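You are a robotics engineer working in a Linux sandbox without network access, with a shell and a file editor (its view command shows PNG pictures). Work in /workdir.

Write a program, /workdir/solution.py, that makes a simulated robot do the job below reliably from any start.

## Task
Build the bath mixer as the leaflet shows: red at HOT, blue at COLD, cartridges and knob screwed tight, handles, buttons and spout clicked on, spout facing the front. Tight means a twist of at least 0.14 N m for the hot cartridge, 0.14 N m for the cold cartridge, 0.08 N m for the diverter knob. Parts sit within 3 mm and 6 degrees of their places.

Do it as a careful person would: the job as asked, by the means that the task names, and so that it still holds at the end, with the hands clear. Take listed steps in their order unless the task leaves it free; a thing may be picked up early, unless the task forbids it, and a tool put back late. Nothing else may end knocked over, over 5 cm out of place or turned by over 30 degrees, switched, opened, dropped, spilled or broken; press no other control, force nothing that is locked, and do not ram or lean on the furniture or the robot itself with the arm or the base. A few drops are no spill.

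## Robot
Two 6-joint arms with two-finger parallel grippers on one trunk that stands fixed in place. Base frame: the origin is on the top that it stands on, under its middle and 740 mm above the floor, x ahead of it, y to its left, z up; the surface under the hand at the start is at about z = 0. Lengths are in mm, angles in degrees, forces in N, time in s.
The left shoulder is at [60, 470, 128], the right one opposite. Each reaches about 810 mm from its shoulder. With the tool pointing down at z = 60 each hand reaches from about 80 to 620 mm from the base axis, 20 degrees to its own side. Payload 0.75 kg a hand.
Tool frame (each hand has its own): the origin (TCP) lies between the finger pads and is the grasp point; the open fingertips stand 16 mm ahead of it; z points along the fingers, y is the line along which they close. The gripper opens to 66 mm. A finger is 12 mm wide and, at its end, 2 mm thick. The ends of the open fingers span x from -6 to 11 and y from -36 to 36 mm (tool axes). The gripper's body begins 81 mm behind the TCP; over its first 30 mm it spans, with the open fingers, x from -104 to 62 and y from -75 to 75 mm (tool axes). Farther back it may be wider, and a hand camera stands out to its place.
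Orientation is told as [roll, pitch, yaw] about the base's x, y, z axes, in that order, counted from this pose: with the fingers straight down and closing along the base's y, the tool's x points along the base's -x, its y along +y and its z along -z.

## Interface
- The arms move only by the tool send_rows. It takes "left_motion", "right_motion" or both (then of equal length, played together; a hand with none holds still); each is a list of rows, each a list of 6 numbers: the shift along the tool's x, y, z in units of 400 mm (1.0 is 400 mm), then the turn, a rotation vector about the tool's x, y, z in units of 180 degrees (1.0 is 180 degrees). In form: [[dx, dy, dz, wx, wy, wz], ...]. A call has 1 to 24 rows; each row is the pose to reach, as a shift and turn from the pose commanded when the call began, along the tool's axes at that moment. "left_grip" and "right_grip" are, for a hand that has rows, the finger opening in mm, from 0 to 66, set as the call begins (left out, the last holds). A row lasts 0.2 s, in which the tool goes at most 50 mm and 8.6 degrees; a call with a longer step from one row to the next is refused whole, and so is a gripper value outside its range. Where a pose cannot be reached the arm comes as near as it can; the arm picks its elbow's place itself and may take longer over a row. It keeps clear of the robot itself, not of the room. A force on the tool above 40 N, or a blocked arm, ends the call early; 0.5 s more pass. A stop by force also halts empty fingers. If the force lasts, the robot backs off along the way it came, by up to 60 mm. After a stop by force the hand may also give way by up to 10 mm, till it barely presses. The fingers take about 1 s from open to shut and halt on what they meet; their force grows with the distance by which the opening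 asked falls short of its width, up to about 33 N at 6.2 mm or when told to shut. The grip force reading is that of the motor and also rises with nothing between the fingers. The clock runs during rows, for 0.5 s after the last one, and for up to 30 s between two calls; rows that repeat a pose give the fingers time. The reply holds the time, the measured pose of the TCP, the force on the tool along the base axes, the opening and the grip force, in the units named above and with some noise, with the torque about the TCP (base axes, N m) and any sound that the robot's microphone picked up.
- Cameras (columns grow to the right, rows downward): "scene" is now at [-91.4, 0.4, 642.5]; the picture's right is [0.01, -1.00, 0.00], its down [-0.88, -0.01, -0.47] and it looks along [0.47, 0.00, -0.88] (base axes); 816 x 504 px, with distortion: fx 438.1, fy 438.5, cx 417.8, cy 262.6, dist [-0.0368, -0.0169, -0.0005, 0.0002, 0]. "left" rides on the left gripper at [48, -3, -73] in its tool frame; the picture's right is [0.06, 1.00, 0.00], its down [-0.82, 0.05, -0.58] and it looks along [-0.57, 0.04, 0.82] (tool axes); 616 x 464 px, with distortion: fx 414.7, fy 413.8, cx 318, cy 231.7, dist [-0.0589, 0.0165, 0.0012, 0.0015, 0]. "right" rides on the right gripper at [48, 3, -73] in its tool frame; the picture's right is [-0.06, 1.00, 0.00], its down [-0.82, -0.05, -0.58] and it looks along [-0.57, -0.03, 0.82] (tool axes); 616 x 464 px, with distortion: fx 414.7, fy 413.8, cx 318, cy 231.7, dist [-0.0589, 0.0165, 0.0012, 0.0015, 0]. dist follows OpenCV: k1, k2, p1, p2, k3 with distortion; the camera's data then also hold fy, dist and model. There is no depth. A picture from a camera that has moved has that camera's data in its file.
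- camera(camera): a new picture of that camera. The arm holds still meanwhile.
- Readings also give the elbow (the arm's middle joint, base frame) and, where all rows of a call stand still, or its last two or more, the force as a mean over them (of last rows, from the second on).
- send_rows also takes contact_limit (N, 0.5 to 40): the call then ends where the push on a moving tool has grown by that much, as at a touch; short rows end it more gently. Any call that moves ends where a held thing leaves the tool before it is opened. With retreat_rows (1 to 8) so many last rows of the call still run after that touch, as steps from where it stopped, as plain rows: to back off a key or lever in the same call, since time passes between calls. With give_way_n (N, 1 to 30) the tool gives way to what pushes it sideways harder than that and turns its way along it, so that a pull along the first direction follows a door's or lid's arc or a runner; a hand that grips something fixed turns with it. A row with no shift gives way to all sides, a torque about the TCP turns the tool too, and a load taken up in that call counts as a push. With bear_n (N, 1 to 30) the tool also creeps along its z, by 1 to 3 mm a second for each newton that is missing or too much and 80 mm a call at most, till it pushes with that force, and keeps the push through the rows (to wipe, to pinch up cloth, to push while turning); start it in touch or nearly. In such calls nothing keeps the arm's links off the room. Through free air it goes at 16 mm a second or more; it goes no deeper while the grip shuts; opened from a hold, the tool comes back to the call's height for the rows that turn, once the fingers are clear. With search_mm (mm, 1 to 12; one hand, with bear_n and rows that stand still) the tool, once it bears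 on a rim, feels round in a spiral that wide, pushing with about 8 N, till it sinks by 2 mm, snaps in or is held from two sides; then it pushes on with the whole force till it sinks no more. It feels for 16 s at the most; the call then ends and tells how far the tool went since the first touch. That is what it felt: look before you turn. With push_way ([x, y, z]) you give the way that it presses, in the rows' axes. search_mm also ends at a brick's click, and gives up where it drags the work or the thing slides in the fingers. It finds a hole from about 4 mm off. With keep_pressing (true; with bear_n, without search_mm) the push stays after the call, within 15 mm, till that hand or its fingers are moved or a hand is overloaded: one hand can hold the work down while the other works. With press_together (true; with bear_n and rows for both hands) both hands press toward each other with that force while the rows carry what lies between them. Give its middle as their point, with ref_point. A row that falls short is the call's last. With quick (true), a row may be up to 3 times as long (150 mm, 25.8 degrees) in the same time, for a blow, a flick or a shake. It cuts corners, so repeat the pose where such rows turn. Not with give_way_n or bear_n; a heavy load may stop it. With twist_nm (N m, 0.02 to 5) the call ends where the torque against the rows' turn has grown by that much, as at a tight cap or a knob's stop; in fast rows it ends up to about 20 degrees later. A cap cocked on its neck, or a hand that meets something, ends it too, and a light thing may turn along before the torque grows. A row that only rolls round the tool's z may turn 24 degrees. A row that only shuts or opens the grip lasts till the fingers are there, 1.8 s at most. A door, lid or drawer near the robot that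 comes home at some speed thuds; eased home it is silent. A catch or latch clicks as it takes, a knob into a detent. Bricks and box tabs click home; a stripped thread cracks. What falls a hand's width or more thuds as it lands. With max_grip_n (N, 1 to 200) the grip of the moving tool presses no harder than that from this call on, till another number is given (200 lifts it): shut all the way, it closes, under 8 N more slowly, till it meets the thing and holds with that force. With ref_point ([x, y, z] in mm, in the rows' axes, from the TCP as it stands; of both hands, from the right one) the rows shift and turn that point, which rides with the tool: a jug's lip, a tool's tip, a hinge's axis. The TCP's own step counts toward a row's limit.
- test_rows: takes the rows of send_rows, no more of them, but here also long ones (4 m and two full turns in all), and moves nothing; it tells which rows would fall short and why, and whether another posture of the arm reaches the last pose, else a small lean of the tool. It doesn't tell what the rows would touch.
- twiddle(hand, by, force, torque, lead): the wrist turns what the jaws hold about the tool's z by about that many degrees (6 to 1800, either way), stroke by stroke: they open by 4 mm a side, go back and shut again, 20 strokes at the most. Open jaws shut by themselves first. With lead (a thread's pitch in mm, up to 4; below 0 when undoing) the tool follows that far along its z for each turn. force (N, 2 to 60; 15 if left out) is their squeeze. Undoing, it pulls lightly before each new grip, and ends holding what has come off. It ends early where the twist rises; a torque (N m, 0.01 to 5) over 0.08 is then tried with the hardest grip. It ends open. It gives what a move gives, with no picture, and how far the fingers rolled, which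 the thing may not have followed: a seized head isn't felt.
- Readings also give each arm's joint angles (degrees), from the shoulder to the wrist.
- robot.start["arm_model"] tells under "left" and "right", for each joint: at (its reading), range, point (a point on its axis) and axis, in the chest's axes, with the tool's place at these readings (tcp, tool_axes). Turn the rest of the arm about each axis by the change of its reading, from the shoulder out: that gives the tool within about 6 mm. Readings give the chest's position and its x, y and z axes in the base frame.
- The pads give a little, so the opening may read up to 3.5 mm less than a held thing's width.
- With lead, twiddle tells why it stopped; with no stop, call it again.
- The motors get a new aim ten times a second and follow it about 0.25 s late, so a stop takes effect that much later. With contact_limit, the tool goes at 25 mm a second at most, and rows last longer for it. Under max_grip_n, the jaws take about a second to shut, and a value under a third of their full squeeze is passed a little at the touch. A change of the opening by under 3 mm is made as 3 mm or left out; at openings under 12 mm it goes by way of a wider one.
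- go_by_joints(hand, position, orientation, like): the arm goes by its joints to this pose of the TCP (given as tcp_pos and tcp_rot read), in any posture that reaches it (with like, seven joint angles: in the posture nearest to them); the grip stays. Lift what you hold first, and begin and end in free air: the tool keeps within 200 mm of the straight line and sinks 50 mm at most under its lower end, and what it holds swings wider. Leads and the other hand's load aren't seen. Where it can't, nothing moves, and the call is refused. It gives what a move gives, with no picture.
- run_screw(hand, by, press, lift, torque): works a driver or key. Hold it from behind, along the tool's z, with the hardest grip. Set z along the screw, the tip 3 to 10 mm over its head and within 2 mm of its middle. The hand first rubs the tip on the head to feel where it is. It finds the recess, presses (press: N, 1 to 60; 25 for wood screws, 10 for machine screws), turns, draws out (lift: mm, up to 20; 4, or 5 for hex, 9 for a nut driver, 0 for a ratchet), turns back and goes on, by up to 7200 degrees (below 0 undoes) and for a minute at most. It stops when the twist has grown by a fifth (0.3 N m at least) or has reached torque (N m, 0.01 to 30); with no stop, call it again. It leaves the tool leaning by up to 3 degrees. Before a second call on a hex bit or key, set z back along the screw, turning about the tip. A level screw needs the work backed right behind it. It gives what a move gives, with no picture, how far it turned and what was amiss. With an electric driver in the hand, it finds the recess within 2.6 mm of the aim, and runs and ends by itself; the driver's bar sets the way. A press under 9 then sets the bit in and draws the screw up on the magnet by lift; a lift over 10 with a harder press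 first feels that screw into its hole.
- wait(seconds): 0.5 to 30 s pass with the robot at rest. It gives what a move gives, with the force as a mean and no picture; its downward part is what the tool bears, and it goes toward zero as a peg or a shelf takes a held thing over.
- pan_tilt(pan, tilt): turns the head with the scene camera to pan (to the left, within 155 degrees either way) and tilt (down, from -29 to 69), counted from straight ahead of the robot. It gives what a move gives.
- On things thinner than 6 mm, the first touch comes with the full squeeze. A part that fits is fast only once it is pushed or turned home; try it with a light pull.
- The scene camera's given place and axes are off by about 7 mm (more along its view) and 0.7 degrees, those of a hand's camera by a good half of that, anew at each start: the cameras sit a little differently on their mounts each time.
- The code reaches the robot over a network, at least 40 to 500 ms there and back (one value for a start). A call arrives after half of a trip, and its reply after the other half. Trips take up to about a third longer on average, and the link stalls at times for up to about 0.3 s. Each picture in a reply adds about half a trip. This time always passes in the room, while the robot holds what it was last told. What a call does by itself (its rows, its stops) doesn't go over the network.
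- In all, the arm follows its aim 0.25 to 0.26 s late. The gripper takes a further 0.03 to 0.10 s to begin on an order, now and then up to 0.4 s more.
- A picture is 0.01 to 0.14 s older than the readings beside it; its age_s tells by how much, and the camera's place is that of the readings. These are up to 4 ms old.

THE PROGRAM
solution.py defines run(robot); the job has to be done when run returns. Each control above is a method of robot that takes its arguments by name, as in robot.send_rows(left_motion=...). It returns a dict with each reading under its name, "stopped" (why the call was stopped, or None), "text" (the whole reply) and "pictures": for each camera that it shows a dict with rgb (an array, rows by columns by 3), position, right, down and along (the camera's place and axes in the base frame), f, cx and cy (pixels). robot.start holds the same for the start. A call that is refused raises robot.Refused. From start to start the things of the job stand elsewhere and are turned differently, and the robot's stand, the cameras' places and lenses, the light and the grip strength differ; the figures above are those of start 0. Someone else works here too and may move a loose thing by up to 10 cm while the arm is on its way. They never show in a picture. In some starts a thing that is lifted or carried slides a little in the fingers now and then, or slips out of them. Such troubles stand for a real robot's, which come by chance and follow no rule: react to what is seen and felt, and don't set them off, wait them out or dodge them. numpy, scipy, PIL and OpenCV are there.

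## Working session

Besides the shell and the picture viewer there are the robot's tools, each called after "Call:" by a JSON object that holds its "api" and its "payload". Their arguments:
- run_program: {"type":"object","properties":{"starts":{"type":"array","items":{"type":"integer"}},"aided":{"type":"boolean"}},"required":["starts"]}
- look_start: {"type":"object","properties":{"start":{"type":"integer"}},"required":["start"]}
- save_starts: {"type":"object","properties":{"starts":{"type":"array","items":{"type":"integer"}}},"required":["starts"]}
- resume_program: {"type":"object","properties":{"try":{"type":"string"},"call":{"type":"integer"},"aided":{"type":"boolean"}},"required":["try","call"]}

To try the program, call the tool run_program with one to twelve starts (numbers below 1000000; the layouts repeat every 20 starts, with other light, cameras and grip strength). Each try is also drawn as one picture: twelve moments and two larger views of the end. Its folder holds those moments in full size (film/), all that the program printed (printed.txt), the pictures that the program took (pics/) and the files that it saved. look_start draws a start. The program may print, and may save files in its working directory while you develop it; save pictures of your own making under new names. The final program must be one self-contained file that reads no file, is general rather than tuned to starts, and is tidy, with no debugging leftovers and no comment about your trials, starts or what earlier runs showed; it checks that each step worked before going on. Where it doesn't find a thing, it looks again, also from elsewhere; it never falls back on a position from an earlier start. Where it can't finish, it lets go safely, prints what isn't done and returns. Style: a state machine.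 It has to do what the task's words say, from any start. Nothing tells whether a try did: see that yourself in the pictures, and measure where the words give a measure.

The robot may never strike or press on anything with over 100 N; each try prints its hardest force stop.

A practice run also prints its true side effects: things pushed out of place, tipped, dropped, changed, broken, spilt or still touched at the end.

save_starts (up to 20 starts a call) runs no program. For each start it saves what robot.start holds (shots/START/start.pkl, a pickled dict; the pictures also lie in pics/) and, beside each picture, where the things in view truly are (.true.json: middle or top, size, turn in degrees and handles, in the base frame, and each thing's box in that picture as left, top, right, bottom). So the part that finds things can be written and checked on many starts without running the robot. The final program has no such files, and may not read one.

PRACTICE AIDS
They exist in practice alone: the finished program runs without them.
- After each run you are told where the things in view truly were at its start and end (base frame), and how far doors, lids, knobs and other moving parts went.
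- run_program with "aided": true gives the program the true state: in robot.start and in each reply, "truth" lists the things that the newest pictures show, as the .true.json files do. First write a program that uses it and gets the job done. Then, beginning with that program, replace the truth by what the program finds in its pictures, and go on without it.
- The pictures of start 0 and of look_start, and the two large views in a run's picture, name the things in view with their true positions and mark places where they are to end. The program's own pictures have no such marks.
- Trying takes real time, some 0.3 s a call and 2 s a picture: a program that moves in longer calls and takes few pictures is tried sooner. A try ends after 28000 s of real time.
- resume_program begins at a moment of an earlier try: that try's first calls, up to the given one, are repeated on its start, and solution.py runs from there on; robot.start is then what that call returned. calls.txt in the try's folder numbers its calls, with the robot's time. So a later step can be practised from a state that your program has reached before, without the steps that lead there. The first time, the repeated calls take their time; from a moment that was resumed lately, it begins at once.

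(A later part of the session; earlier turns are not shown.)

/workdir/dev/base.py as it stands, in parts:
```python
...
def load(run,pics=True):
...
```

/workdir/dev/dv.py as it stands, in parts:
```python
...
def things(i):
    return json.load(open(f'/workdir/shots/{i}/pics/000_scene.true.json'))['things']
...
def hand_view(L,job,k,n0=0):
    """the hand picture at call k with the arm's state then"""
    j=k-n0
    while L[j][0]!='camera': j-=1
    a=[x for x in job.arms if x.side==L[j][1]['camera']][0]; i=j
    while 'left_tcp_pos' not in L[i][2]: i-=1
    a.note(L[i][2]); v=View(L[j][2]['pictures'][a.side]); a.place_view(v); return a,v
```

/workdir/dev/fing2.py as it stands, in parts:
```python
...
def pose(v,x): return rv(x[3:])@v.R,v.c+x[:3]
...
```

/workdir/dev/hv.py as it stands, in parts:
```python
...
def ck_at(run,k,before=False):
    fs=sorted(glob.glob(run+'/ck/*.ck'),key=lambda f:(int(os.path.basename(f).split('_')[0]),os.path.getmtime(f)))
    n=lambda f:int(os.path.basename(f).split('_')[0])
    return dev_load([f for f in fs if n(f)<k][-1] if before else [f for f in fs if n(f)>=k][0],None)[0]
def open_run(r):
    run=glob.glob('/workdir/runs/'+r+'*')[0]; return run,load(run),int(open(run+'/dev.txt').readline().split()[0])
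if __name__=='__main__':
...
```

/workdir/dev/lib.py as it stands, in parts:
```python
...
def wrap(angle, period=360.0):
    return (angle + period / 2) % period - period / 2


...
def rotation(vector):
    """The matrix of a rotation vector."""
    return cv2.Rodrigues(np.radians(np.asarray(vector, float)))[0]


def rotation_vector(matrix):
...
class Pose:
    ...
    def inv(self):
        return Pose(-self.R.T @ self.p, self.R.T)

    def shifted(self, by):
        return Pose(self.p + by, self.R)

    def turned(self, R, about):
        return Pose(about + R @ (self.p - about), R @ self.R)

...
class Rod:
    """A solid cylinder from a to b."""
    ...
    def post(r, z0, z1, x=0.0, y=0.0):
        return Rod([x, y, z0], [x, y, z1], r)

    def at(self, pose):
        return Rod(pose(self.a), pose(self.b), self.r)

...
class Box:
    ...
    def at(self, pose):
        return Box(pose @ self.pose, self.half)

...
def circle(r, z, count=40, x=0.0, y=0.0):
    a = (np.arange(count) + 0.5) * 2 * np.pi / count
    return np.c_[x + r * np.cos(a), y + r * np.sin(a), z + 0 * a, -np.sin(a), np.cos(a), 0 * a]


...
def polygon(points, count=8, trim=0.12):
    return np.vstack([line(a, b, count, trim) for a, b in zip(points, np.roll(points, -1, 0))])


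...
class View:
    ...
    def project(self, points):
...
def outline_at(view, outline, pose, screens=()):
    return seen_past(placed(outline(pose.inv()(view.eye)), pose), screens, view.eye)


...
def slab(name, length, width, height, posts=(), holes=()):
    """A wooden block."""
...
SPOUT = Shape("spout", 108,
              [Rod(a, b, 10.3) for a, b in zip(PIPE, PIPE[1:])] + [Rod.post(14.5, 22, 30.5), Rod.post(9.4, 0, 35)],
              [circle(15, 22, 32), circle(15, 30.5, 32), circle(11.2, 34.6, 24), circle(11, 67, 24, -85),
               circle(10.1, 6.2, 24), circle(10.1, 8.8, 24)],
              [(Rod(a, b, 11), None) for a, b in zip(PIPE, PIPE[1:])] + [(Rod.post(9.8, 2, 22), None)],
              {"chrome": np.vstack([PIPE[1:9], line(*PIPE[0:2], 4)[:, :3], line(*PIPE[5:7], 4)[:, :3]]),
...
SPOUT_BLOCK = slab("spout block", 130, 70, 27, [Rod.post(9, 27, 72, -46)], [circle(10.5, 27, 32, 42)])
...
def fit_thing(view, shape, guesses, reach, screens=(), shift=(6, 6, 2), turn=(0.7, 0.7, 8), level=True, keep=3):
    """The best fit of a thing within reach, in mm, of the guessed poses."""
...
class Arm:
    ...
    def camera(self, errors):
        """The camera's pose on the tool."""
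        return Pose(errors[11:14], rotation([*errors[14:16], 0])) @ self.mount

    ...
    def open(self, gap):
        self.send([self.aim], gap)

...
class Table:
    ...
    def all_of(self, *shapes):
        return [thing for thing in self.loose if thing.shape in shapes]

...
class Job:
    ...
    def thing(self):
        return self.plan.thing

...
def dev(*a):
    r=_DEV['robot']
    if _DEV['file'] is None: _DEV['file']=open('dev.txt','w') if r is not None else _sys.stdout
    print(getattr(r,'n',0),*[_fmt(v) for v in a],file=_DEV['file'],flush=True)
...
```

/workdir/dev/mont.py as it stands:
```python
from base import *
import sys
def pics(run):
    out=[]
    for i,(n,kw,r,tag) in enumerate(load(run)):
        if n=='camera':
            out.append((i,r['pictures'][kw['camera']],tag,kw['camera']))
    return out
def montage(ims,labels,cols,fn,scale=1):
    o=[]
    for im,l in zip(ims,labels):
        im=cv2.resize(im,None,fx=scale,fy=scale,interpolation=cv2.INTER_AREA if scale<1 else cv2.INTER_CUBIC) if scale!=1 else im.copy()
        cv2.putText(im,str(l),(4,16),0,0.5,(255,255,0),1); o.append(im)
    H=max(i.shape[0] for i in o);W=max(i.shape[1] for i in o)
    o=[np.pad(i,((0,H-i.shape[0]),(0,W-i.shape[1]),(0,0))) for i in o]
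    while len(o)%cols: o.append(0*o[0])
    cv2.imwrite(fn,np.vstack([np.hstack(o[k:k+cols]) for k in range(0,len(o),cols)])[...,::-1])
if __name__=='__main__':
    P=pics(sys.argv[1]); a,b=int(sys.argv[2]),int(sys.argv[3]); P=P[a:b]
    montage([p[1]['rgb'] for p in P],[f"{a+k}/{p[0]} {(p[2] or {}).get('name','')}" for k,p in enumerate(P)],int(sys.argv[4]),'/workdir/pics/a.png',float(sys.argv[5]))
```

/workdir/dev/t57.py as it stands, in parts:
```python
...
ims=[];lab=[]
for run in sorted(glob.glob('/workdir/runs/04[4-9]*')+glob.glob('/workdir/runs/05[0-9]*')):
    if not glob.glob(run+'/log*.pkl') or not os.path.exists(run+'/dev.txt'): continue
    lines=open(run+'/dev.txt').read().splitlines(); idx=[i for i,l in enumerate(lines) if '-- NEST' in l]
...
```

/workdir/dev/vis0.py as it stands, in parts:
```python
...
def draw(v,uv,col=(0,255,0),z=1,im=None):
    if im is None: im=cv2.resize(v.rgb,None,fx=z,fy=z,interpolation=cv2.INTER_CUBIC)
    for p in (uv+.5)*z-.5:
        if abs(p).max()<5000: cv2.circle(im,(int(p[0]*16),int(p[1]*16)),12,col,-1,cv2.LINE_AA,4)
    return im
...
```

View /workdir/pics/b.png

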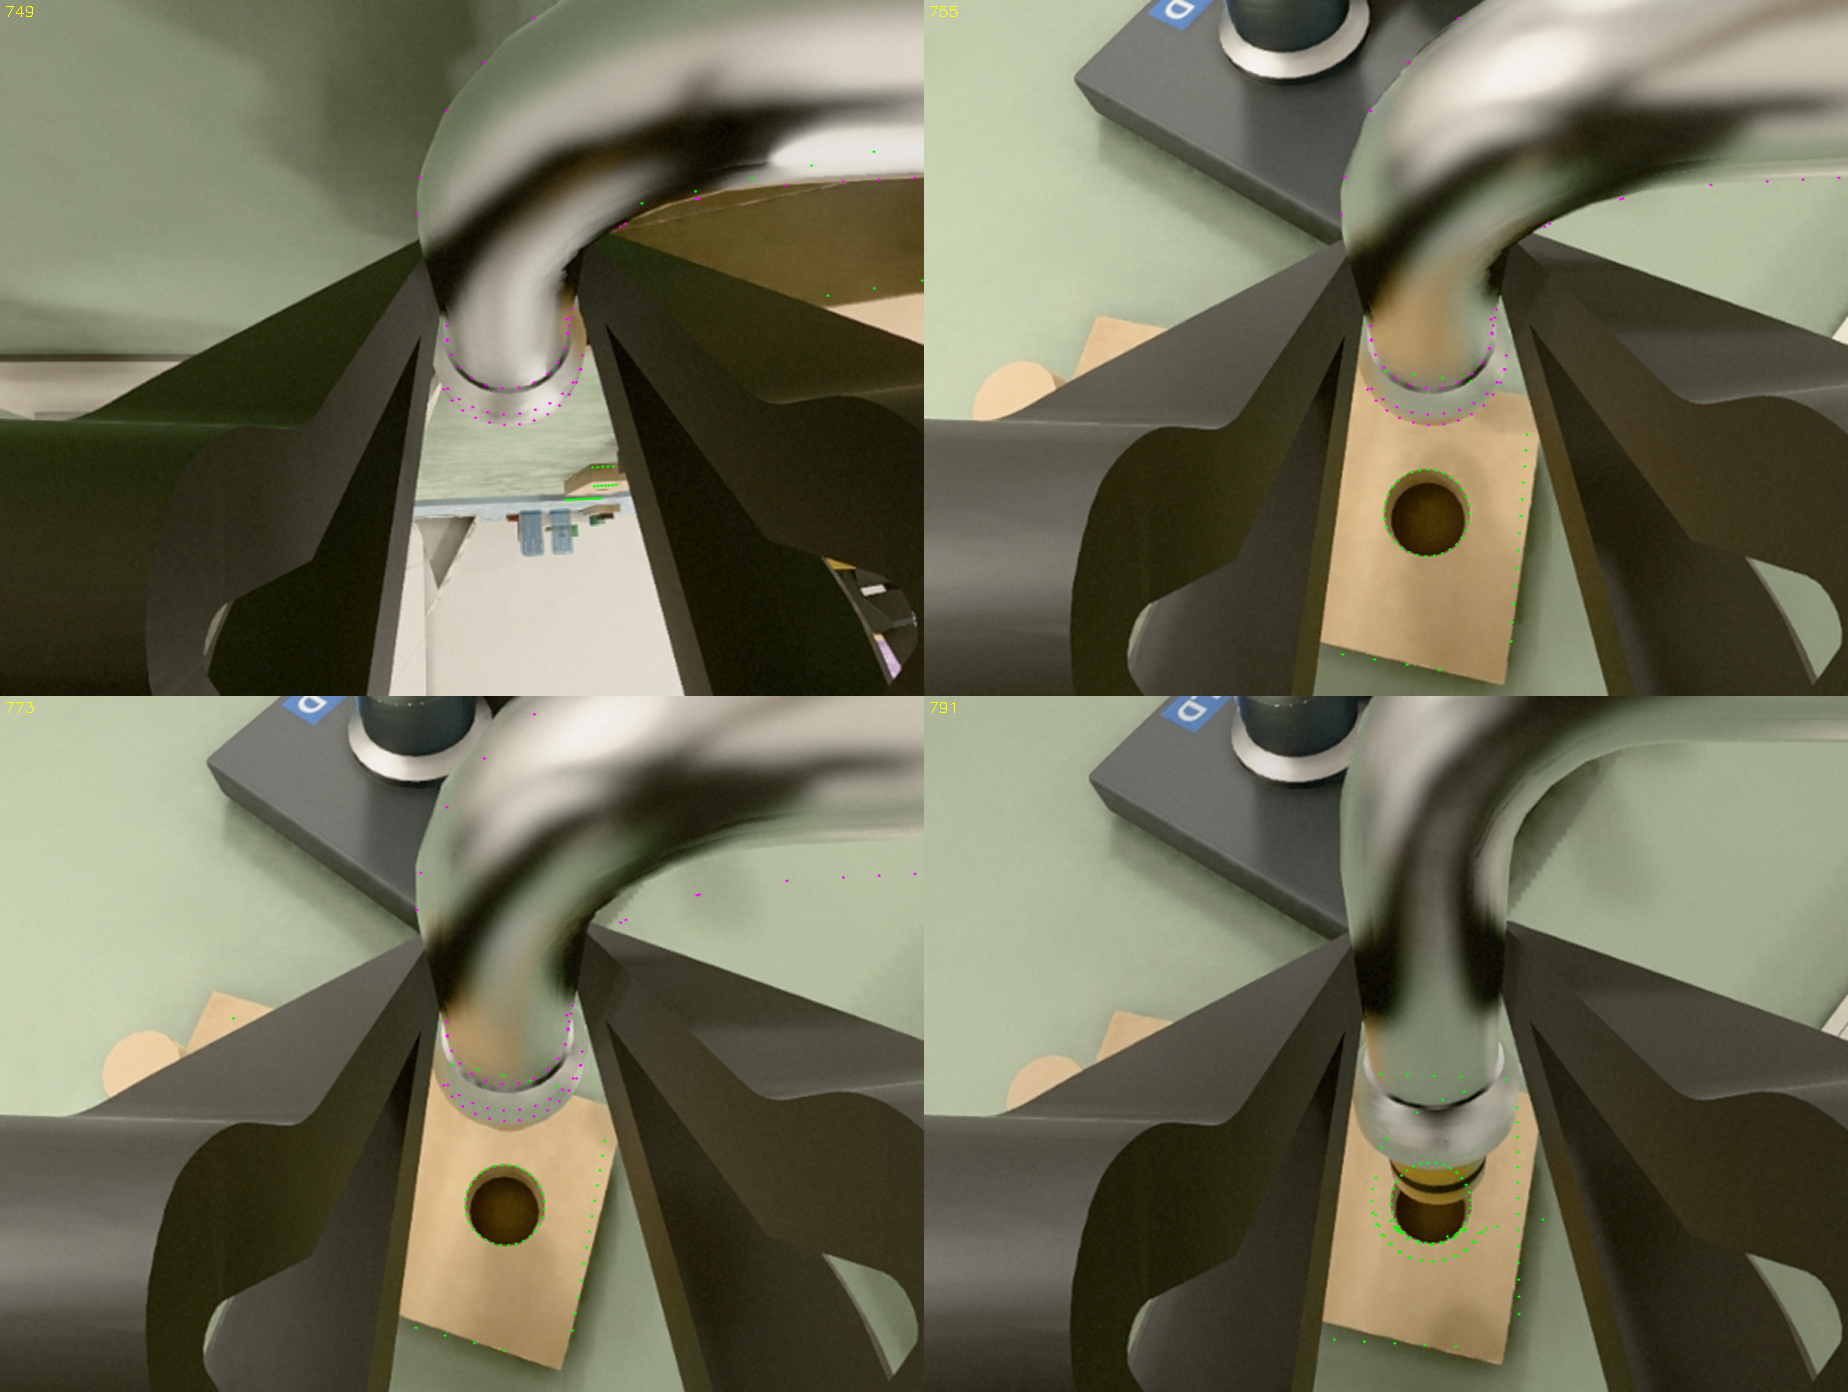

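View /workdir/pics/a.png

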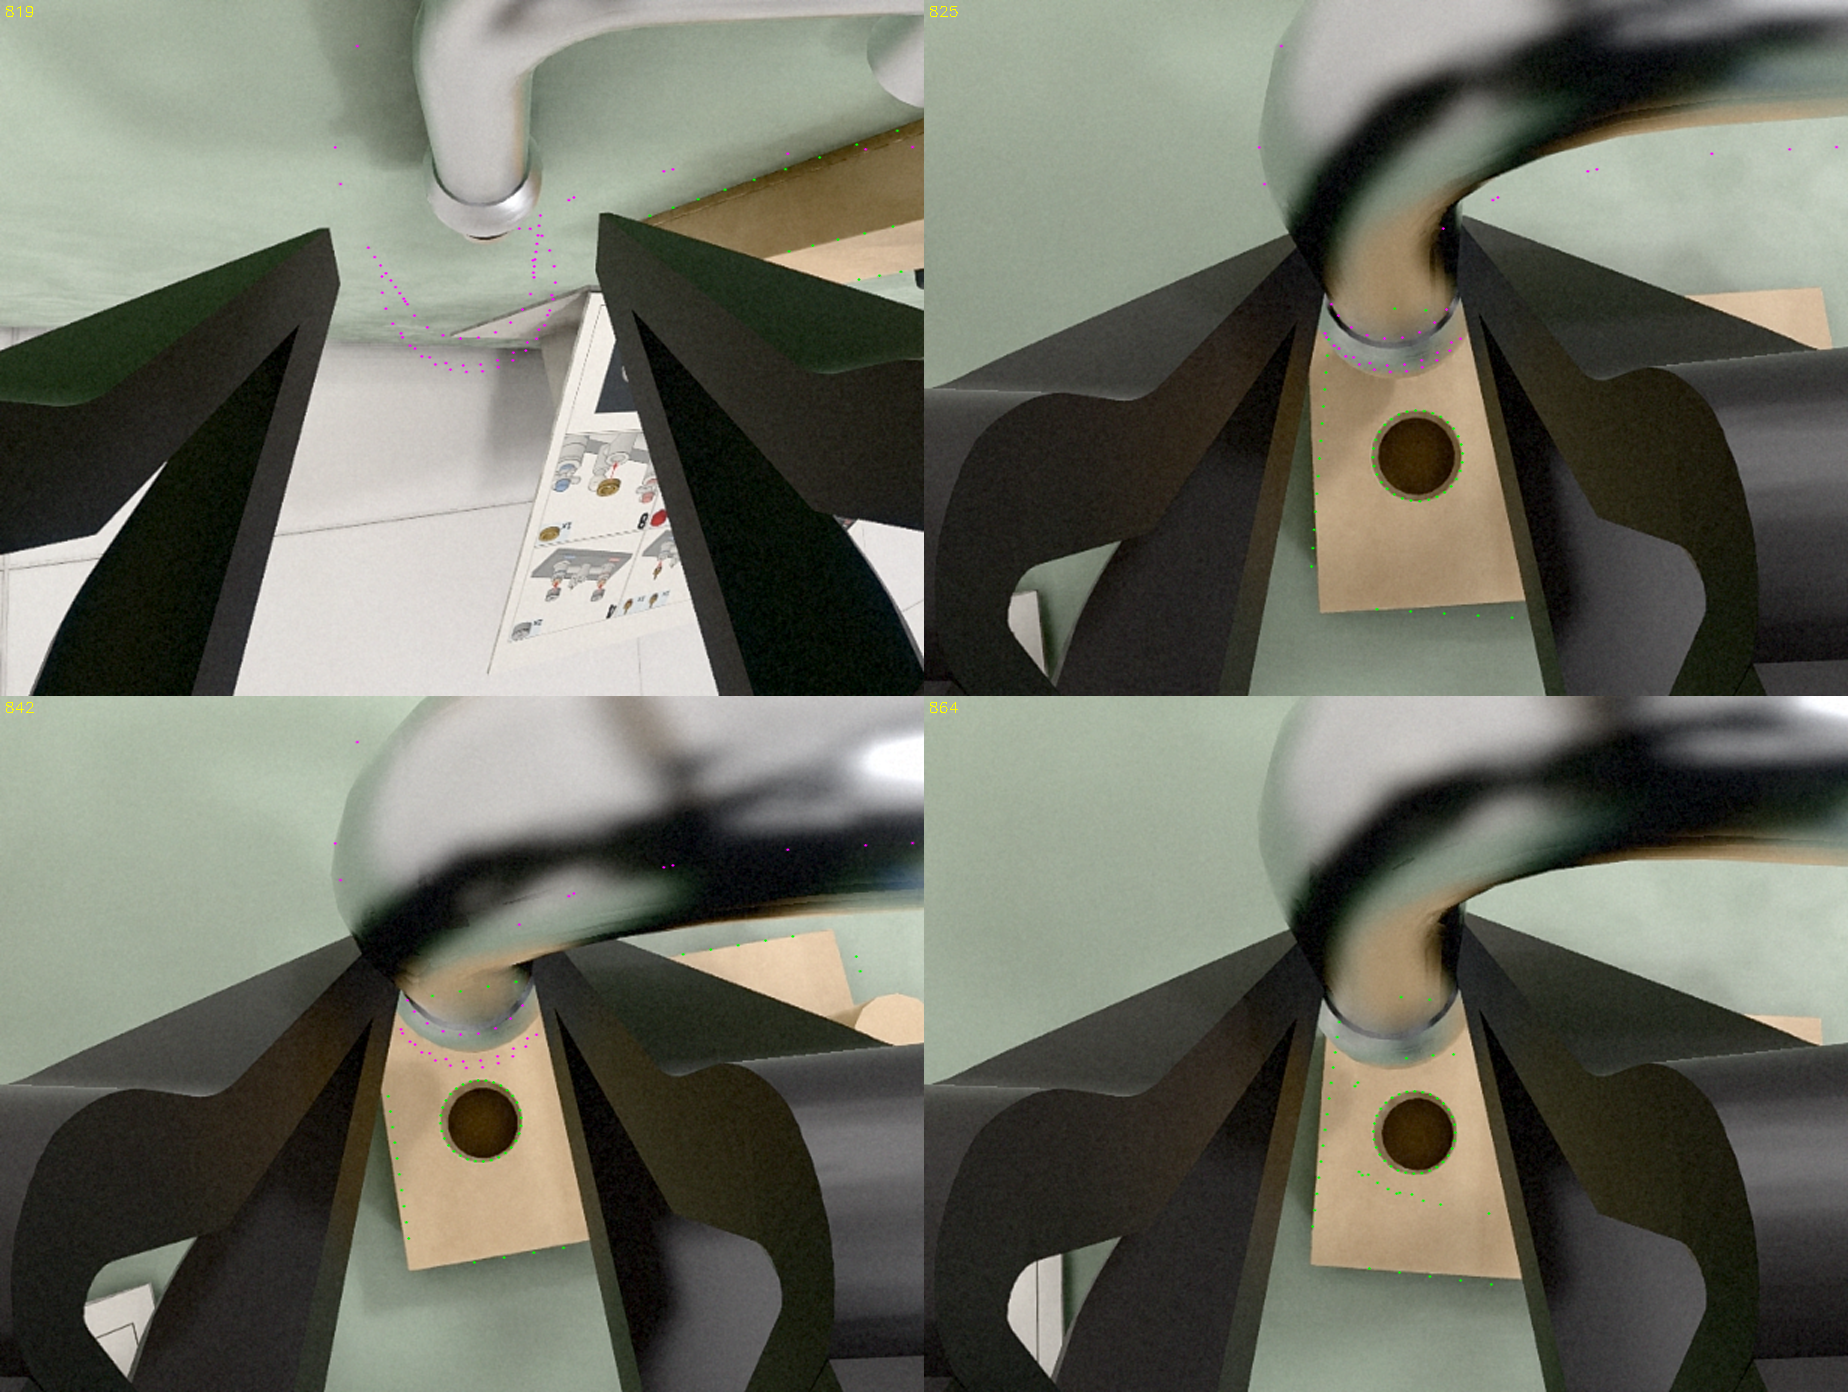

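```bash
cd /workdir/dev; cat src/20_vision.py; cat dv.py
```

```text
# ---------------------------------------------------------------- pictures and outline fitting

DIRECTIONS = 12
PAD = 200       # blurred edge maps have this border, so that outlines may slide out of the picture


def ramp(values, low, high):
    return np.clip((values - low) / (high - low), 0, 1)


def table_colour(rgb):
    """The colour of the green table top in a picture that shows a fair part of it."""
    pixels = rgb.reshape(-1, 3)[::7] + 1.0
    pixels = pixels[pixels[:, 1] > 45]
    red, blue = np.log(pixels[:, [0, 2]] / pixels[:, 1:2]).T
    plain = (red < 0.15) & (np.abs(blue + 0.2) < 0.45)
    pixels, tint = pixels[plain], (red + blue)[plain]
    level = np.percentile(tint, 15)
    for _ in range(4):
        level = np.median(tint[np.abs(tint - level) < 0.07])
    return np.median(pixels[np.abs(tint - level) < 0.07], axis=0)


class View:
    """A picture with the pose of its camera (x right, y down, z along)."""

    def __init__(self, picture, table=None):
        self.rgb = np.asarray(picture["rgb"])
        self.height, self.width = self.rgb.shape[:2]
        self.smooth = cv2.GaussianBlur(self.rgb.astype(np.float32), (0, 0), 0.8)
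        axes = np.array([picture["right"], picture["down"], picture["along"]], float).T
        self.pose = Pose(picture["position"], orthonormal(axes))
        self.focal = np.array([picture["f"], picture.get("fy", picture["f"])], float)
        self.centre = np.array([picture["cx"], picture["cy"]], float) - 0.5
        self.dist = np.array(picture.get("dist", np.zeros(5)), float)
        self.clear = np.ones((self.height, self.width), bool)
        self.table = table_colour(self.smooth) if table is None else table
        self.screens = []       # what stands between the camera and the table
        self._paints, self._energy = None, {}

    @property
    def eye(self):
        return self.pose.p

    def project(self, points):
        local = (np.asarray(points, float) - self.pose.p) @ self.pose.R
        depth = np.maximum(local[..., 2], 1.0)
        x, y = np.clip(local[..., 0] / depth, -1.6, 1.6), np.clip(local[..., 1] / depth, -1.6, 1.6)
        r2 = np.minimum(x * x + y * y, 2.0)
        k1, k2, p1, p2, k3 = self.dist
        radial = 1 + r2 * (k1 + r2 * (k2 + r2 * k3))
        bent = [x * radial + 2 * p1 * x * y + p2 * (r2 + 2 * x * x),
                y * radial + p1 * (r2 + 2 * y * y) + 2 * p2 * x * y]
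        return np.stack(bent, -1) * self.focal + self.centre

    def rays(self, pixels):
        flat = (np.array(pixels, float).reshape(-1, 1, 2) - self.centre) / self.focal
        if not len(flat):
            return np.zeros((0, 3))
        flat = cv2.undistortPoints(flat, np.eye(3), self.dist).reshape(-1, 2)
        return np.c_[flat, np.ones(len(flat))] @ self.pose.R.T

    def on_level(self, pixels, z):
        """Where the rays of these pixels meet the level z."""
        rays = self.rays(pixels)
        return self.eye + rays * ((z - self.eye[2]) / np.minimum(rays[:, 2], -1e-3))[:, None]

    def scale(self, point):
        """Pixels to a mm at that point."""
        return self.focal[0] / max((point - self.eye) @ self.pose.R[:, 2], 20.0)

    def shows(self, pixels, margin=3):
        inside = ((pixels > margin) & (pixels < np.array([self.width, self.height]) - 1 - margin)).all(1)
        column, row = np.round(pixels[inside]).astype(int).T
        inside[inside] = self.clear[row, column]
        return inside

    def paints(self):
        """For each paint a map, from 0 to 1, of how well the pixels match it."""
        if self._paints is None:
            ratio = np.log((self.smooth + 8) / (self.table + 8)).astype(np.float32)
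            light, red, blue = ratio[..., 1], ratio[..., 0] - ratio[..., 1], ratio[..., 2] - ratio[..., 1]
            lit = ramp(ratio.max(2), -1.5, -1.0)
            plain = ramp(np.hypot(red - 0.1, blue - 0.1), 0.16, 0.09)
            self._paints = {
                "table": ramp(np.hypot(red, 0.7 * blue + 0.01), 0.1, 0.05) * lit,
                "black": ramp(ratio.max(2), -0.8, -1.3),
                "chrome": plain * ramp(red + blue, 0.04, 0.13) * ramp(light, -1.7, -1.2),
                "white": plain * ramp(red + blue, 0.04, 0.12) * ramp(light, -0.1, 0.2),
                "brass": ramp(blue, -0.35, -0.6) * ramp(red, 0.1, 0.2) * ramp(red, 0.85, 0.65) * lit,
                "wood": ramp(np.hypot(red - 0.32, 0.6 * (blue + 0.22)), 0.2, 0.12) * lit,
                "red": ramp(red + 0.35 * np.minimum(blue, 0), 0.35, 0.6) * lit,
                "blue": ramp(blue - red, 0.2, 0.45) * ramp(blue, 0.1, 0.25) * ramp(ratio[..., 2], -1.6, -1.1)}
            self._paints["coloured"] = np.maximum(self._paints["red"], self._paints["blue"])
        return self._paints

    def match(self, paint, points):
        """How well those of the points that are in view match a paint."""
        pixels = self.project(points).reshape(-1, 2)
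        column, row = np.round(pixels[self.shows(pixels, 1)]).astype(int).T
        return self.paints()[paint][row, column]

    def sample(self, paint, points):
        """A paint's map at a two-way array of points; 0 out of view."""
        pixels = self.project(points).astype(np.float32)
        return cv2.remap(self.paints()[paint], pixels, None, cv2.INTER_LINEAR)

    def without(self, solids):
        """The view with these solids blotted out; the larger they are, the wider the margin."""
        covered = np.zeros((self.height, self.width), np.uint8)
        for solid in solids:
            points = solid.skin()
            points = points[(points - self.eye) @ self.pose.R[:, 2] > 30]
            if len(points):
                hull = cv2.convexHull(np.round(self.project(points)).astype(np.int32))
                cv2.fillConvexPoly(covered, hull, 1)
                cv2.polylines(covered, [hull], True, 1, 1 + int((4 + solid.bound / 28) * self.scale(points.mean(0))))
        self.paints(), self.energy()
        rest = copy.copy(self)
        rest.clear = self.clear & (covered == 0)
        return rest

    def peaks(self, paint, blur):
        """The pixels where a paint is denser than around them, best first."""
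        cover = self.paints()[paint] * self.clear
        density = cv2.GaussianBlur(cover, (0, 0), blur) - cv2.GaussianBlur(cover, (0, 0), 3 * blur)
        rows, columns = np.nonzero((density >= cv2.dilate(density, np.ones((2 * int(blur) + 3,) * 2)))
                                   & (density > 0.07))
        return np.c_[columns, rows][np.argsort(-density[rows, columns])]

    def extent(self, paint, pixel):
        """About how many pixels wide the patch of a paint is that a pixel lies in."""
        painted = self.paints()[paint] > 0.6
        _, labels, sizes, _ = cv2.connectedComponentsWithStats(painted.astype(np.uint8))
        label = labels[int(pixel[1]), int(pixel[0])]
        return np.sqrt(sizes[label, cv2.CC_STAT_AREA]) if label else 0.0

    def patches(self, paint, least=4):
        """The middle pixels of the patches of a paint."""
        _, _, sizes, middles = cv2.connectedComponentsWithStats((self.paints()[paint] > 0.5).astype(np.uint8))
        return middles[1:][sizes[1:, cv2.CC_STAT_AREA] >= least]

    def trace(self, curve):
        """The pixels of a curve and its normals there."""
        pixels = self.project(curve[:, :3])
        along = self.project(curve[:, :3] + 0.1 * curve[:, 3:]) - pixels
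        along /= np.linalg.norm(along, axis=1)[:, None] + 1e-12
        return pixels, np.c_[along[:, 1], -along[:, 0]]

    def energy(self, blur=0.0):
        """For each direction a map, from 0 to 1, of how clearly an edge runs across it."""
        if blur not in self._energy and blur:
            self._energy[blur] = [np.pad(cv2.GaussianBlur(m, (0, 0), blur), PAD) for m in self.energy()]
        elif blur not in self._energy:
            gx, gy = cv2.Sobel(self.smooth, -1, 1, 0) / 8, cv2.Sobel(self.smooth, -1, 0, 1) / 8
            xx, xy, yy = [cv2.transform(m, np.ones((1, 3)) / 3) for m in (gx * gx, gx * gy, gy * gy)]
            maps = []
            for a in np.arange(DIRECTIONS) * np.pi / DIRECTIONS:
                c, s = float(np.cos(a)), float(np.sin(a))
                across = np.maximum(xx * c * c + 2 * xy * c * s + yy * s * s, 0)
                edge = np.maximum(np.sqrt(across) - 2 * np.sqrt(np.maximum(xx + yy - across, 0)) - 0.5, 0)
                maps.append(edge / (edge + 3) * self.clear)
            self._energy[blur] = maps
        return self._energy[blur]

    def nearest_edges(self, pixels, normals, reach):
        """The offset along each normal to the likeliest edge within reach, and its strength."""
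        steps = np.arange(-reach - 1, reach + 1.01, 0.5)
        along = np.c_[-normals[:, 1], normals[:, 0]]
        profile = 0
        for aside in (-1, 0, 1):
            at = (pixels + aside * along)[:, None] + steps[None, :, None] * normals[:, None]
            profile = profile + cv2.remap(self.smooth, at.astype(np.float32), None, cv2.INTER_CUBIC,
                                          borderMode=cv2.BORDER_REPLICATE) / 3
        slope = np.sqrt(((profile[:, 2:] - profile[:, :-2]) ** 2).mean(2))
        before, here, after = slope[:, :-2], slope[:, 1:-1], slope[:, 2:]
        steps = steps[2:-2]
        peaks = here * ((here >= before) & (here > after))
        merit = peaks / (peaks + 4) * np.exp(-0.5 * (steps / (0.7 * reach)) ** 2)
        best = np.arange(len(pixels)), merit.argmax(1)
        bend = np.minimum(before[best] - 2 * here[best] + after[best], -1e-6)
        return steps[best[1]] + np.clip(0.25 * (before[best] - after[best]) / bend, -0.5, 0.5), peaks[best]


@dataclass
class Fit:
    """A fitted pose, the pixels and normals of its outline, which of them lie on edges, and how firm it is."""
    pose: Pose
    pixels: np.ndarray = field(default_factory=lambda: np.zeros((0, 2)))
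    normals: np.ndarray = field(default_factory=lambda: np.zeros((0, 2)))
    hits: np.ndarray = field(default_factory=lambda: np.zeros(0, bool))
    information: np.ndarray = None

    @property
    def count(self):
        return len(self.hits)

    @property
    def support(self):
        return float(self.hits.sum() / max(self.count, 1))

    def support_beyond(self, other):
        """The support of those parts of the outline that the other fit does not have too."""
        offsets = self.pixels[:, None] - other.pixels
        shared = ((np.abs((offsets * self.normals[:, None]).sum(2)) < 1.5) & (np.linalg.norm(offsets, axis=2) < 13)
                  & (np.abs(self.normals @ other.normals.T) > 0.9)).any(1)
        return (self.hits[~shared].sum() + 2) / (np.sum(~shared) + 4)


def direction_bins(normals):
    return np.round(np.arctan2(normals[:, 1], normals[:, 0]) * DIRECTIONS / np.pi).astype(int) % DIRECTIONS


def outline_at(view, outline, pose, screens=()):
    return seen_past(placed(outline(pose.inv()(view.eye)), pose), screens, view.eye)


def search(view, outline, guesses, reach, screens=(), blur=1.5, keep=1, level=False):
    """Slides each guessed pose up to reach pixels over the picture; gives the best poses.

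    They keep their distance from the camera or, with level, their height.
    """
    reach = min(int(reach), PAD // 2)
    size, maps = 2 * reach + 1, view.energy(blur)
    offsets = np.arange(-reach, reach + 1) / (reach + 1e-9)
    favour = 1 - 0.08 * (offsets[:, None] ** 2 + offsets[None] ** 2)
    found = []
    for guess in guesses:
        curve = outline_at(view, outline, guess, screens)
        pixels, normals = view.trace(curve)
        near = ((pixels > -reach) & (pixels < np.array([view.width, view.height]) - 1 + reach)).all(1)
        if near.sum() < 8:
            continue
        score = np.zeros((size, size), np.float32)
        for (u, v), k in zip(np.round(pixels[near]).astype(int) + PAD - reach, direction_bins(normals[near])):
            score += maps[k][v:v + size, u:u + size]
        score *= favour / len(curve)
        middle = curve[near, :3].mean(0)
        depth = (middle - view.eye) @ view.pose.R[:, 2]
        for _ in range(keep):
            v, u = np.unravel_index(score.argmax(), score.shape)
            pixel = view.project(middle) + [u - reach, v - reach]
            there = view.on_level(pixel, middle[2])[0] if level else view.eye + view.rays(pixel)[0] * depth
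            found.append((float(score[v, u]), guess.shifted(there - middle)))
            score[max(v - 8, 0):v + 9, max(u - 8, 0):u + 9] = 0
    return [pose for _, pose in sorted(found, key=lambda item: -item[0])[:keep]]


def refine(view, outline, pose, shift, turn, screens=(), reaches=(5, 3, 2), prior=None, pivot=None):
    """Pulls an outline onto the nearest edges.

    shift and turn tell how far the pose may be off the prior, along and about the axes of the
    view's frame; it turns about the pivot.
    """
    prior = prior or pose
    anchor = np.zeros(3) if pivot is None else prior.inv()(pivot)
    stiffness = 1 / np.r_[np.broadcast_to(shift, 3), np.broadcast_to(turn, 3)].clip(1e-3) ** 2
    fit = Fit(pose)
    for reach in reaches:
        curve = outline_at(view, outline, pose, screens)
        pixels, normals = view.trace(curve)
        shown = view.shows(pixels)
        if shown.sum() < 8:
            return Fit(pose)
        points, pixels, normals = pose.inv()(curve[shown, :3]), pixels[shown], normals[shown]
        offsets, strength = view.nearest_edges(pixels, normals, reach)
        edges = pixels + offsets[:, None] * normals
        for _ in range(3):
            world, centre = pose(points), pose(anchor)
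            now = view.project(world)
            miss = ((now - edges) * normals).sum(1)
            slope = np.stack([((view.project(world + 0.01 * axis) - now) * normals).sum(1) / 0.01
                              for axis in (X, Y, Z)], 1)
            jacobian = np.c_[slope, np.radians(np.cross(world - centre, slope))]
            weight = (strength > 2) * strength / (strength + 3) / (1 + (miss / (reach / 4)) ** 2)
            information = jacobian.T @ (jacobian * weight[:, None])
            drift = np.r_[centre - prior(anchor), rotation_vector(pose.R @ prior.R.T)]
            step = -np.linalg.solve(information + np.diag(stiffness),
                                    jacobian.T @ (miss * weight) + stiffness * drift)
            pose = pose.turned(rotation(step[3:]), centre).shifted(step[:3])
        column, row = np.round(edges).astype(int).clip(0, [view.width - 1, view.height - 1]).T
        clarity = np.array([view.energy()[k][v, u] for k, v, u in zip(direction_bins(normals), row, column)])
        fit = Fit(pose, now, normals, (np.abs(miss) < 1.0) & (clarity > 0.25), information)
    return fit
from lib import *
import pickle, json, time
from base import load
from mont import montage
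np.set_printoptions(suppress=True,linewidth=200,precision=2)
class Fake:
    def __init__(s,st): s.start=st
def replay(run):
    """yields (index, arm, view, tag, truth) with the arm's state at each hand picture"""
    L=load(run); st=L[0][2]; arms={h:Arm(Fake(st),h) for h in('left','right')}
    for i,(n,kw,r,tag) in enumerate(L):
        if 'left_tcp_pos' in r:
            for a in arms.values(): a.note(r)
        if n=='camera' and kw['camera']!='scene':
            a=arms[kw['camera']]; v=View(r['pictures'][a.side]); a.place_view(v)
            yield i,a,v,tag or {},r.get('truth')
def draw(v,curve,col=(0,255,0),z=1,im=None):
    if im is None: im=cv2.resize(v.rgb,None,fx=z,fy=z,interpolation=cv2.INTER_CUBIC)
    uv=v.project(curve[:,:3]); uv=uv[v.shows(uv,0)]
    for p in (uv+.5)*z-.5: cv2.circle(im,(int(p[0]*16),int(p[1]*16)),12,col,-1,cv2.LINE_AA,4)
    return im
def truth_of(i):
    return json.load(open(f'/workdir/shots/{i}/pics/000_scene.true.json'))
def run_truth(run):
    out={}
    for n,kw,r,tag in load(run,False):
        for t in r.get('truth') or []:
            if not any(o['name']==t['name'] and norm(np.subtract(o['centre'],t['centre']))<15 for o in out.values()): out[len(out)]=t
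    return list(out.values())
def true_body(run):
    p=find_body(View([r for n,kw,r,t in load(run) if 'scene' in (r.get('pictures') or {})][-1 if 0 else 0]['pictures']['scene'])).pose.p
    return Pose([round((p[0]-20)/50)*50+20,round(p[1]/50)*50,0])
def things(i):
    return json.load(open(f'/workdir/shots/{i}/pics/000_scene.true.json'))['things']
def scene(i):
    return View(pickle.load(open(f'/workdir/shots/{i}/start.pkl','rb'))['pictures']['scene'])
def ortho(v,origin,ex,ey,x0,x1,y0,y1,s=9,gamma=.8):
    xs=np.arange(x0*s,x1*s)/s; ys=np.arange(y1*s,y0*s,-1)/s
    P=origin+xs[None,:,None]*ex+ys[:,None,None]*ey
    im=cv2.remap(((v.rgb/255.)**gamma*255).astype(np.uint8),v.project(P).astype(np.float32),None,cv2.INTER_CUBIC)
    step=5 if s>5 else 10
    for x in range(x0,x1):
        for y in range(y0,y1):
            if x%step==0 and y%step==0: cv2.drawMarker(im,(int((x-x0)*s),int((y1-y)*s)),(0,0,255) if x%(2*step) or y%(2*step) else (255,0,255),cv2.MARKER_CROSS,5)
            if x==x0 and y%(2*step)==0: cv2.putText(im,str(y),(0,int((y1-y)*s)+4),0,.4,(0,0,0))
            if y==y0 and x%(2*step)==0: cv2.putText(im,str(x),(int((x-x0)*s)-6,im.shape[0]-2),0,.4,(0,0,0))
    return im
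def hand_view(L,job,k,n0=0):
    """the hand picture at call k with the arm's state then"""
    j=k-n0
    while L[j][0]!='camera': j-=1
    a=[x for x in job.arms if x.side==L[j][1]['camera']][0]; i=j
    while 'left_tcp_pos' not in L[i][2]: i-=1
    a.note(L[i][2]); v=View(L[j][2]['pictures'][a.side]); a.place_view(v); return a,v
```

```bash
cd /workdir/dev; export OMP_NUM_THREADS=1; cat > t71.py <<'E'
from dv import *
for i in range(1000,1020):
    T=things(i); b=[t for t in T if 'spout' in t['name'] or 'block' in t['name'] or 'stand' in t['name'] or 'rest' in t['name']]
    if i==1000: print([t['name'] for t in T])
    if i<1006: print(i,[(t['name'],t.get('centre'),t.get('size'),t.get('turn',t.get('yaw'))) for t in b])
print(T[0])
E
python3 t71.py
```

```text
['valve seat', 'valve shroud', 'valve seat', 'valve shroud', 'spout collar', 'hot cartridge', 'hot cross handle', 'hot index button', 'cold cartridge', 'cold cross handle', 'cold index button', 'bath spout', 'diverter knob', 'bath mixer body', 'cartridge block', 'spout block']
1000 [('spout collar', [205.0, -167.0, 6.0], [39.0, 39.0, 11.0], 15.0), ('bath spout', [325.0, -335.0, 62.0], [30.0, 114.0, 113.0], -108.0), ('cartridge block', [298.0, 232.0, 9.0], [200.0, 60.0, 18.0], -97.0), ('spout block', [327.0, -336.0, 36.0], [70.0, 130.0, 72.0], -108.0)]
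1001 [('spout collar', [220.0, -194.0, 6.0], [39.0, 39.0, 11.0], 45.0), ('bath spout', [400.0, -443.0, 13.0], [30.0, 114.0, 113.0], 38.0), ('cartridge block', [400.0, 273.0, 9.0], [200.0, 60.0, 18.0], -89.0), ('spout block', [428.0, -320.0, 36.0], [70.0, 130.0, 72.0], -90.0)]
1002 [('spout collar', [228.0, -285.0, 6.0], [39.0, 39.0, 11.0], 66.0), ('cartridge block', [419.0, 224.0, 9.0], [200.0, 60.0, 18.0], -80.0), ('spout block', [354.0, -317.0, 36.0], [70.0, 130.0, 72.0], -118.0)]
1003 [('spout collar', [185.0, -162.0, 6.0], [39.0, 39.0, 11.0], 178.0), ('bath spout', [331.0, -281.0, 62.0], [30.0, 114.0, 113.0], -79.0), ('spout block', [333.0, -280.0, 36.0], [70.0, 130.0, 72.0], -79.0), ('cartridge block', [395.0, 342.0, 9.0], [200.0, 60.0, 18.0], -91.0)]
1004 [('spout collar', [251.0, -297.0, 6.0], [39.0, 39.0, 11.0], 80.0), ('bath spout', [431.0, -335.0, 62.0], [30.0, 114.0, 113.0], -77.0), ('cartridge block', [426.0, 267.0, 9.0], [200.0, 60.0, 18.0], -91.0)]
1005 [('spout collar', [313.0, -304.0, 6.0], [39.0, 39.0, 11.0], 62.0), ('bath spout', [448.0, -222.0, 13.0], [30.0, 114.0, 113.0], 94.0), ('spout block', [403.0, -172.0, 36.0], [70.0, 130.0, 72.0], -69.0), ('cartridge block', [369.0, 411.0, 9.0], [200.0, 60.0, 18.0], -91.0)]
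{'name': 'valve seat', 'centre': [135.0, 142.0, 6.0], 'size': [20.0, 19.0, 12.0], 'yaw': 117.0, 'tilt': 0, 'foot_top_z': [0.0, 12.0], 'box': [290, 339, 304, 353]}
```

```bash
cd /workdir/dev; export OMP_NUM_THREADS=1; cat > t71.py <<'E'
"""collects all hand pictures in NEST states and the pictures after grasping a lying spout"""
from hv import *
D=[]
for run in sorted(glob.glob('/workdir/runs/04[4-9]*')+glob.glob('/workdir/runs/05[0-9]*')):
    if not glob.glob(run+'/log*.pkl') or not os.path.exists(run+'/dev.txt'): continue
    lines=open(run+'/dev.txt').read().splitlines(); idx=[i for i,l in enumerate(lines) if '-- NEST' in l]
    if not idx: continue
    L=load(run); n0=int(lines[0].split()[0])
    j=idx[0]
    while ' held ' not in lines[j]: j-=1
    ks=[int(lines[j].split()[0])]+[int(lines[i+1].split()[0]) for i in idx[:3]]
    for n,k in enumerate(ks):
        job=ck_at(run,k,n>0); a,v=hand_view(L,job,k,n0); v._energy={}; v._paints=None
        D.append(dict(name=run[-11:]+':%d'%k,n=n,view=v,tool=a.tool,cam=a.camera(a.errors),held=job.held,blocks=[t.pose for t in job.table.all_of(SPOUT_BLOCK)]))
pickle.dump(D,open('nest.pkl','wb')); print([d['name'] for d in D])
o=[]
for i in range(1000,1020):
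    T={t['name']:t for t in things(i)}
    if 'bath spout' in T and 'spout block' in T and T['bath spout']['centre'][2]>50:
        o.append(rotation(-(T['spout block']['yaw']+90)*Z)@(np.subtract(T['bath spout']['centre'],T['spout block']['centre'])))
print(np.mean(o,0),np.std(o,0),len(o))
E
python3 t71.py
cat > t72.py <<'E'
from hv import *
D=pickle.load(open('nest.pkl','rb')); ims=[];lab=[]
top=np.array([[1,1,0],[-1,1,0],[-1,-1,0],[1,-1,0]])*[65,35,0]+27*Z
for d in D:
    if d['n']==0 or not d['blocks']: continue
    v=d['view']; sc=SPOUT.at(d['tool']@d['held']); out=[]
    for hx,r in ((40,10.5),(40,10.3),(40,10.8),(41,10.5),(39,10.5)):
        sh=slab("spout block",130,70,27,[Rod.post(9,27,72,-46)],[circle(r,27,32,hx),polygon(top,40)])
        p=d['blocks'][0]; g=[p.turned(rotation(t*Z),p([42,0,0])).shifted(u*Z) for t in range(-10,11,2) for u in (-4,0,4)]
        f=fit_thing(v,sh,g,22,sc,(6,6,4),keep=5); out.append('%.2f z%.1f y%.1f'%(f.fit.support,f.pose.p[2],wrap(f.pose.yaw-p.yaw)))
        if len(out)==1: ims.append(cv2.resize(draw(v,outline_at(v,sh.outline,f.pose)),None,fx=.75,fy=.75,interpolation=cv2.INTER_AREA)); lab.append(d['name'])
    print(d['name'],*out,sep=' | ')
montage(ims[:16],lab[:16],4,'/workdir/pics/a.png',1)
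E
python3 t72.py
```

```text
['044_start81:808', '044_start81:813', '044_start85:746', '044_start85:752', '044_start87:861', '044_start87:867', '/045_start0:1596', '/045_start0:1601', '/045_start0:1609', '/045_start0:1625', '045_start11:1591', '045_start11:1597', '045_start11:1603', '045_start11:1609', '/045_start6:1756', '/045_start6:1762', '/045_start8:1621', '/045_start8:1627', '5_start1021:820', '5_start1021:825', '5_start1021:842', '5_start1021:864', '5_start1025:749', '5_start1025:755', '5_start1025:773', '5_start1025:791', '5_start1041:784', '5_start1041:789', '5_start1047:785', '5_start1047:791', '5_start1087:693', '5_start1087:699']
[-1.95 -0.17 26.  ] [0.34 0.4  0.  ] 11
044_start81:813 | 0.80 z-4.0 y0.5 | 0.85 z-3.3 y0.4 | 0.93 z0.4 y0.5 | 0.70 z1.2 y0.5 | 0.93 z-1.1 y0.6
044_start85:752 | 0.96 z-0.9 y0.8 | 0.88 z-1.5 y1.0 | 0.96 z-1.0 y0.8 | 0.78 z0.1 y0.4 | 0.91 z-2.2 y1.2
044_start87:867 | 0.84 z1.8 y0.9 | 0.78 z1.8 y0.7 | 0.81 z1.3 y0.7 | 0.74 z1.9 y0.7 | 0.67 z1.4 y1.0
/045_start0:1601 | 0.41 z-2.7 y-0.1 | 0.41 z-2.8 y-0.1 | 0.41 z-2.7 y-0.1 | 0.86 z1.4 y0.0 | 0.86 z1.4 y-0.0
/045_start0:1609 | 0.59 z-2.5 y1.2 | 0.60 z-2.5 y1.3 | 0.58 z-2.5 y1.3 | 0.56 z-2.4 y1.5 | 0.56 z-2.4 y1.5
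/045_start0:1625 | 0.98 z-0.7 y2.6 | 0.98 z-0.7 y2.6 | 0.98 z-0.7 y2.6 | 0.98 z-0.7 y2.6 | 0.98 z-0.7 y2.6
045_start11:1597 | 0.93 z0.3 y0.8 | 0.89 z0.5 y0.9 | 0.96 z0.5 y0.9 | 0.83 z0.8 y1.0 | 0.85 z0.6 y0.9
045_start11:1603 | 0.97 z0.6 y0.8 | 0.90 z0.3 y0.7 | 0.97 z0.7 y0.8 | 0.80 z0.4 y0.7 | 0.86 z0.4 y0.8
045_start11:1609 | 0.96 z0.0 y0.7 | 0.90 z-0.0 y0.7 | 0.96 z0.2 y0.7 | 0.84 z0.2 y0.8 | 0.86 z0.2 y0.8
/045_start6:1762 | 0.99 z0.7 y0.1 | 0.84 z2.8 y-0.9 | 0.94 z-0.3 y0.3 | 0.81 z1.7 y2.3 | 0.86 z-0.5 y-0.4
/045_start8:1627 | 0.99 z-1.3 y0.3 | 0.99 z-1.3 y0.4 | 0.98 z-1.3 y0.3 | 0.99 z-1.3 y0.3 | 0.98 z-1.3 y0.3
5_start1021:825 | 0.82 z-3.9 y0.8 | 0.90 z-3.1 y0.8 | 1.00 z0.5 y0.7 | 0.81 z-1.7 y0.8 | 0.85 z-4.9 y0.8
5_start1021:842 | 0.96 z-0.0 y6.8 | 0.93 z0.2 y6.8 | 0.98 z-0.3 y6.9 | 0.86 z-0.0 y6.8 | 0.76 z-0.3 y6.9
5_start1021:864 | 0.94 z0.8 y0.5 | 0.87 z-2.1 y0.5 | 0.96 z-0.1 y0.5 | 0.83 z1.6 y0.5 | 0.77 z-1.4 y0.5
5_start1025:755 | 0.98 z-0.8 y0.9 | 0.91 z-0.2 y1.0 | 0.96 z-1.3 y0.8 | 0.79 z-1.8 y0.8 | 0.81 z-6.2 y0.8
5_start1025:773 | 0.95 z-0.9 y-3.9 | 0.89 z-0.5 y-3.9 | 0.94 z-1.3 y-3.9 | 0.80 z-0.5 y-3.9 | 0.79 z-1.5 y-4.0
5_start1025:791 | 0.86 z-1.2 y-4.3 | 0.81 z-2.9 y-4.3 | 0.87 z-1.2 y-4.3 | 0.73 z-2.1 y-4.3 | 0.79 z-4.5 y-4.3
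5_start1041:789 | 0.86 z-1.5 y0.8 | 0.90 z-1.6 y0.9 | 0.72 z-4.2 y0.5 | 0.83 z-0.4 y0.5 | 0.82 z-2.4 y1.1
5_start1047:791 | 0.95 z1.4 y0.4 | 0.80 z2.9 y0.7 | 0.95 z0.2 y0.1 | 0.80 z2.4 y0.1 | 0.76 z1.2 y1.8
5_start1087:699 | 0.95 z1.5 y0.2 | 0.93 z1.9 y0.0 | 0.91 z0.8 y0.4 | 0.86 z2.2 y-0.0 | 0.79 z0.7 y0.4
```

```bash
cd /workdir/dev; export OMP_NUM_THREADS=1; cat > t73.py <<'E'
"""collects approach/grasp/insert pictures of the spout"""
from hv import *
D=[]
for run in sorted(glob.glob('/workdir/runs/044*')+glob.glob('/workdir/runs/049*')+glob.glob('/workdir/runs/05[0-9]*')):
    if not glob.glob(run+'/log*.pkl') or not os.path.exists(run+'/dev.txt'): continue
    lines=open(run+'/dev.txt').read().splitlines(); L=load(run); n0=int(lines[0].split()[0]); st=None; done=set()
    for l in lines:
        w=l.split()
        if len(w)>3 and w[1]=='--': st=w[2] if w[3]=='spout' else None
        if st in('APPROACH','GRASP','INSERT') and w[1] in('seen','held') and w[0] not in done:
            k=int(w[0]); done.add(w[0]); job=ck_at(run,k,st=='GRASP' and w[1]=='seen'); a,v=hand_view(L,job,k,n0); v._energy={}; v._paints=None; v.smooth=None
            D.append(dict(name=run[-11:]+':%d'%k,st=st,kind=w[1],view=v,tool=a.tool,cam=a.camera(a.errors),held=job.held,pose=job.thing.pose,blocks=[t.pose for t in job.table.all_of(SPOUT_BLOCK)]))
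pickle.dump(D,open('spouts.pkl','wb')); print(len(D))
E
python3 t73.py
cat > t74.py <<'E'
from hv import *
D=pickle.load(open('spouts.pkl','rb')); ims=[];lab=[]
sel=[d for d in D if d['kind']=='seen' and d['pose'].tilt>20 and d['st']=='APPROACH'][:3]+[d for d in D if d['kind']=='seen' and d['pose'].tilt<20 and d['st']=='APPROACH'][:3]
for d in sel:
    v=d['view']; v.smooth=cv2.GaussianBlur(v.rgb.astype(np.float32),(0,0),.8)
    f=fit_thing(v,SPOUT,[d['pose']],6,(),(4,4,2),(2,2,4)); im=draw(v,outline_at(v,SPOUT.outline,f.pose),(255,0,255),z=2)
    sh=slab("spout block",130,70,27,[Rod.post(9,27,72,-46)],[circle(10.6,27,32,40)])
    b=fit_thing(v,sh,[d['blocks'][0]],8,f.solids,(6,6,3)); im=draw(v,outline_at(v,sh.outline,b.pose,f.solids),z=2,im=im)
    c=(v.project(f.middle)*2).astype(int).clip([310,310],[922,618]); ims.append(im[c[1]-310:c[1]+310,c[0]-310:c[0]+310]); lab.append(d['name'])
    print(d['name'],f.support,b.support,(b.pose.inv()@f.pose).p,rotation_vector((b.pose.inv()@f.pose).R))
montage(ims,lab,3,'/workdir/pics/a.png',1)
E
python3 t74.py
```

```text
196
044_start81:798 0.8253968253968254 0.7455853499018965 [  40.79 -121.94   15.42] [ 85.22 -43.41 -39.41]
044_start85:736 0.816793893129771 0.9493670886075949 [ 81.16 -22.11  15.41] [ 91.62 -15.24 -13.08]
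044_start87:850 0.7238805970149254 0.9466666666666667 [ 89.49 -15.47  15.83] [ 92.1  -10.14  -7.09]
044_start75:706 0.71875 0.48675733715103797 [40.13  0.13  2.16] [ 0.33  0.45 -0.04]
044_start76:1243 0.8448275862068966 0.6156048675733715 [40.3  -0.27  4.21] [-0.76 -0.54 -0.41]
044_start77:733 0.7698412698412699 0.6299212598425197 [40.   -0.05  3.94] [-0.62 -0.7  -0.21]
```

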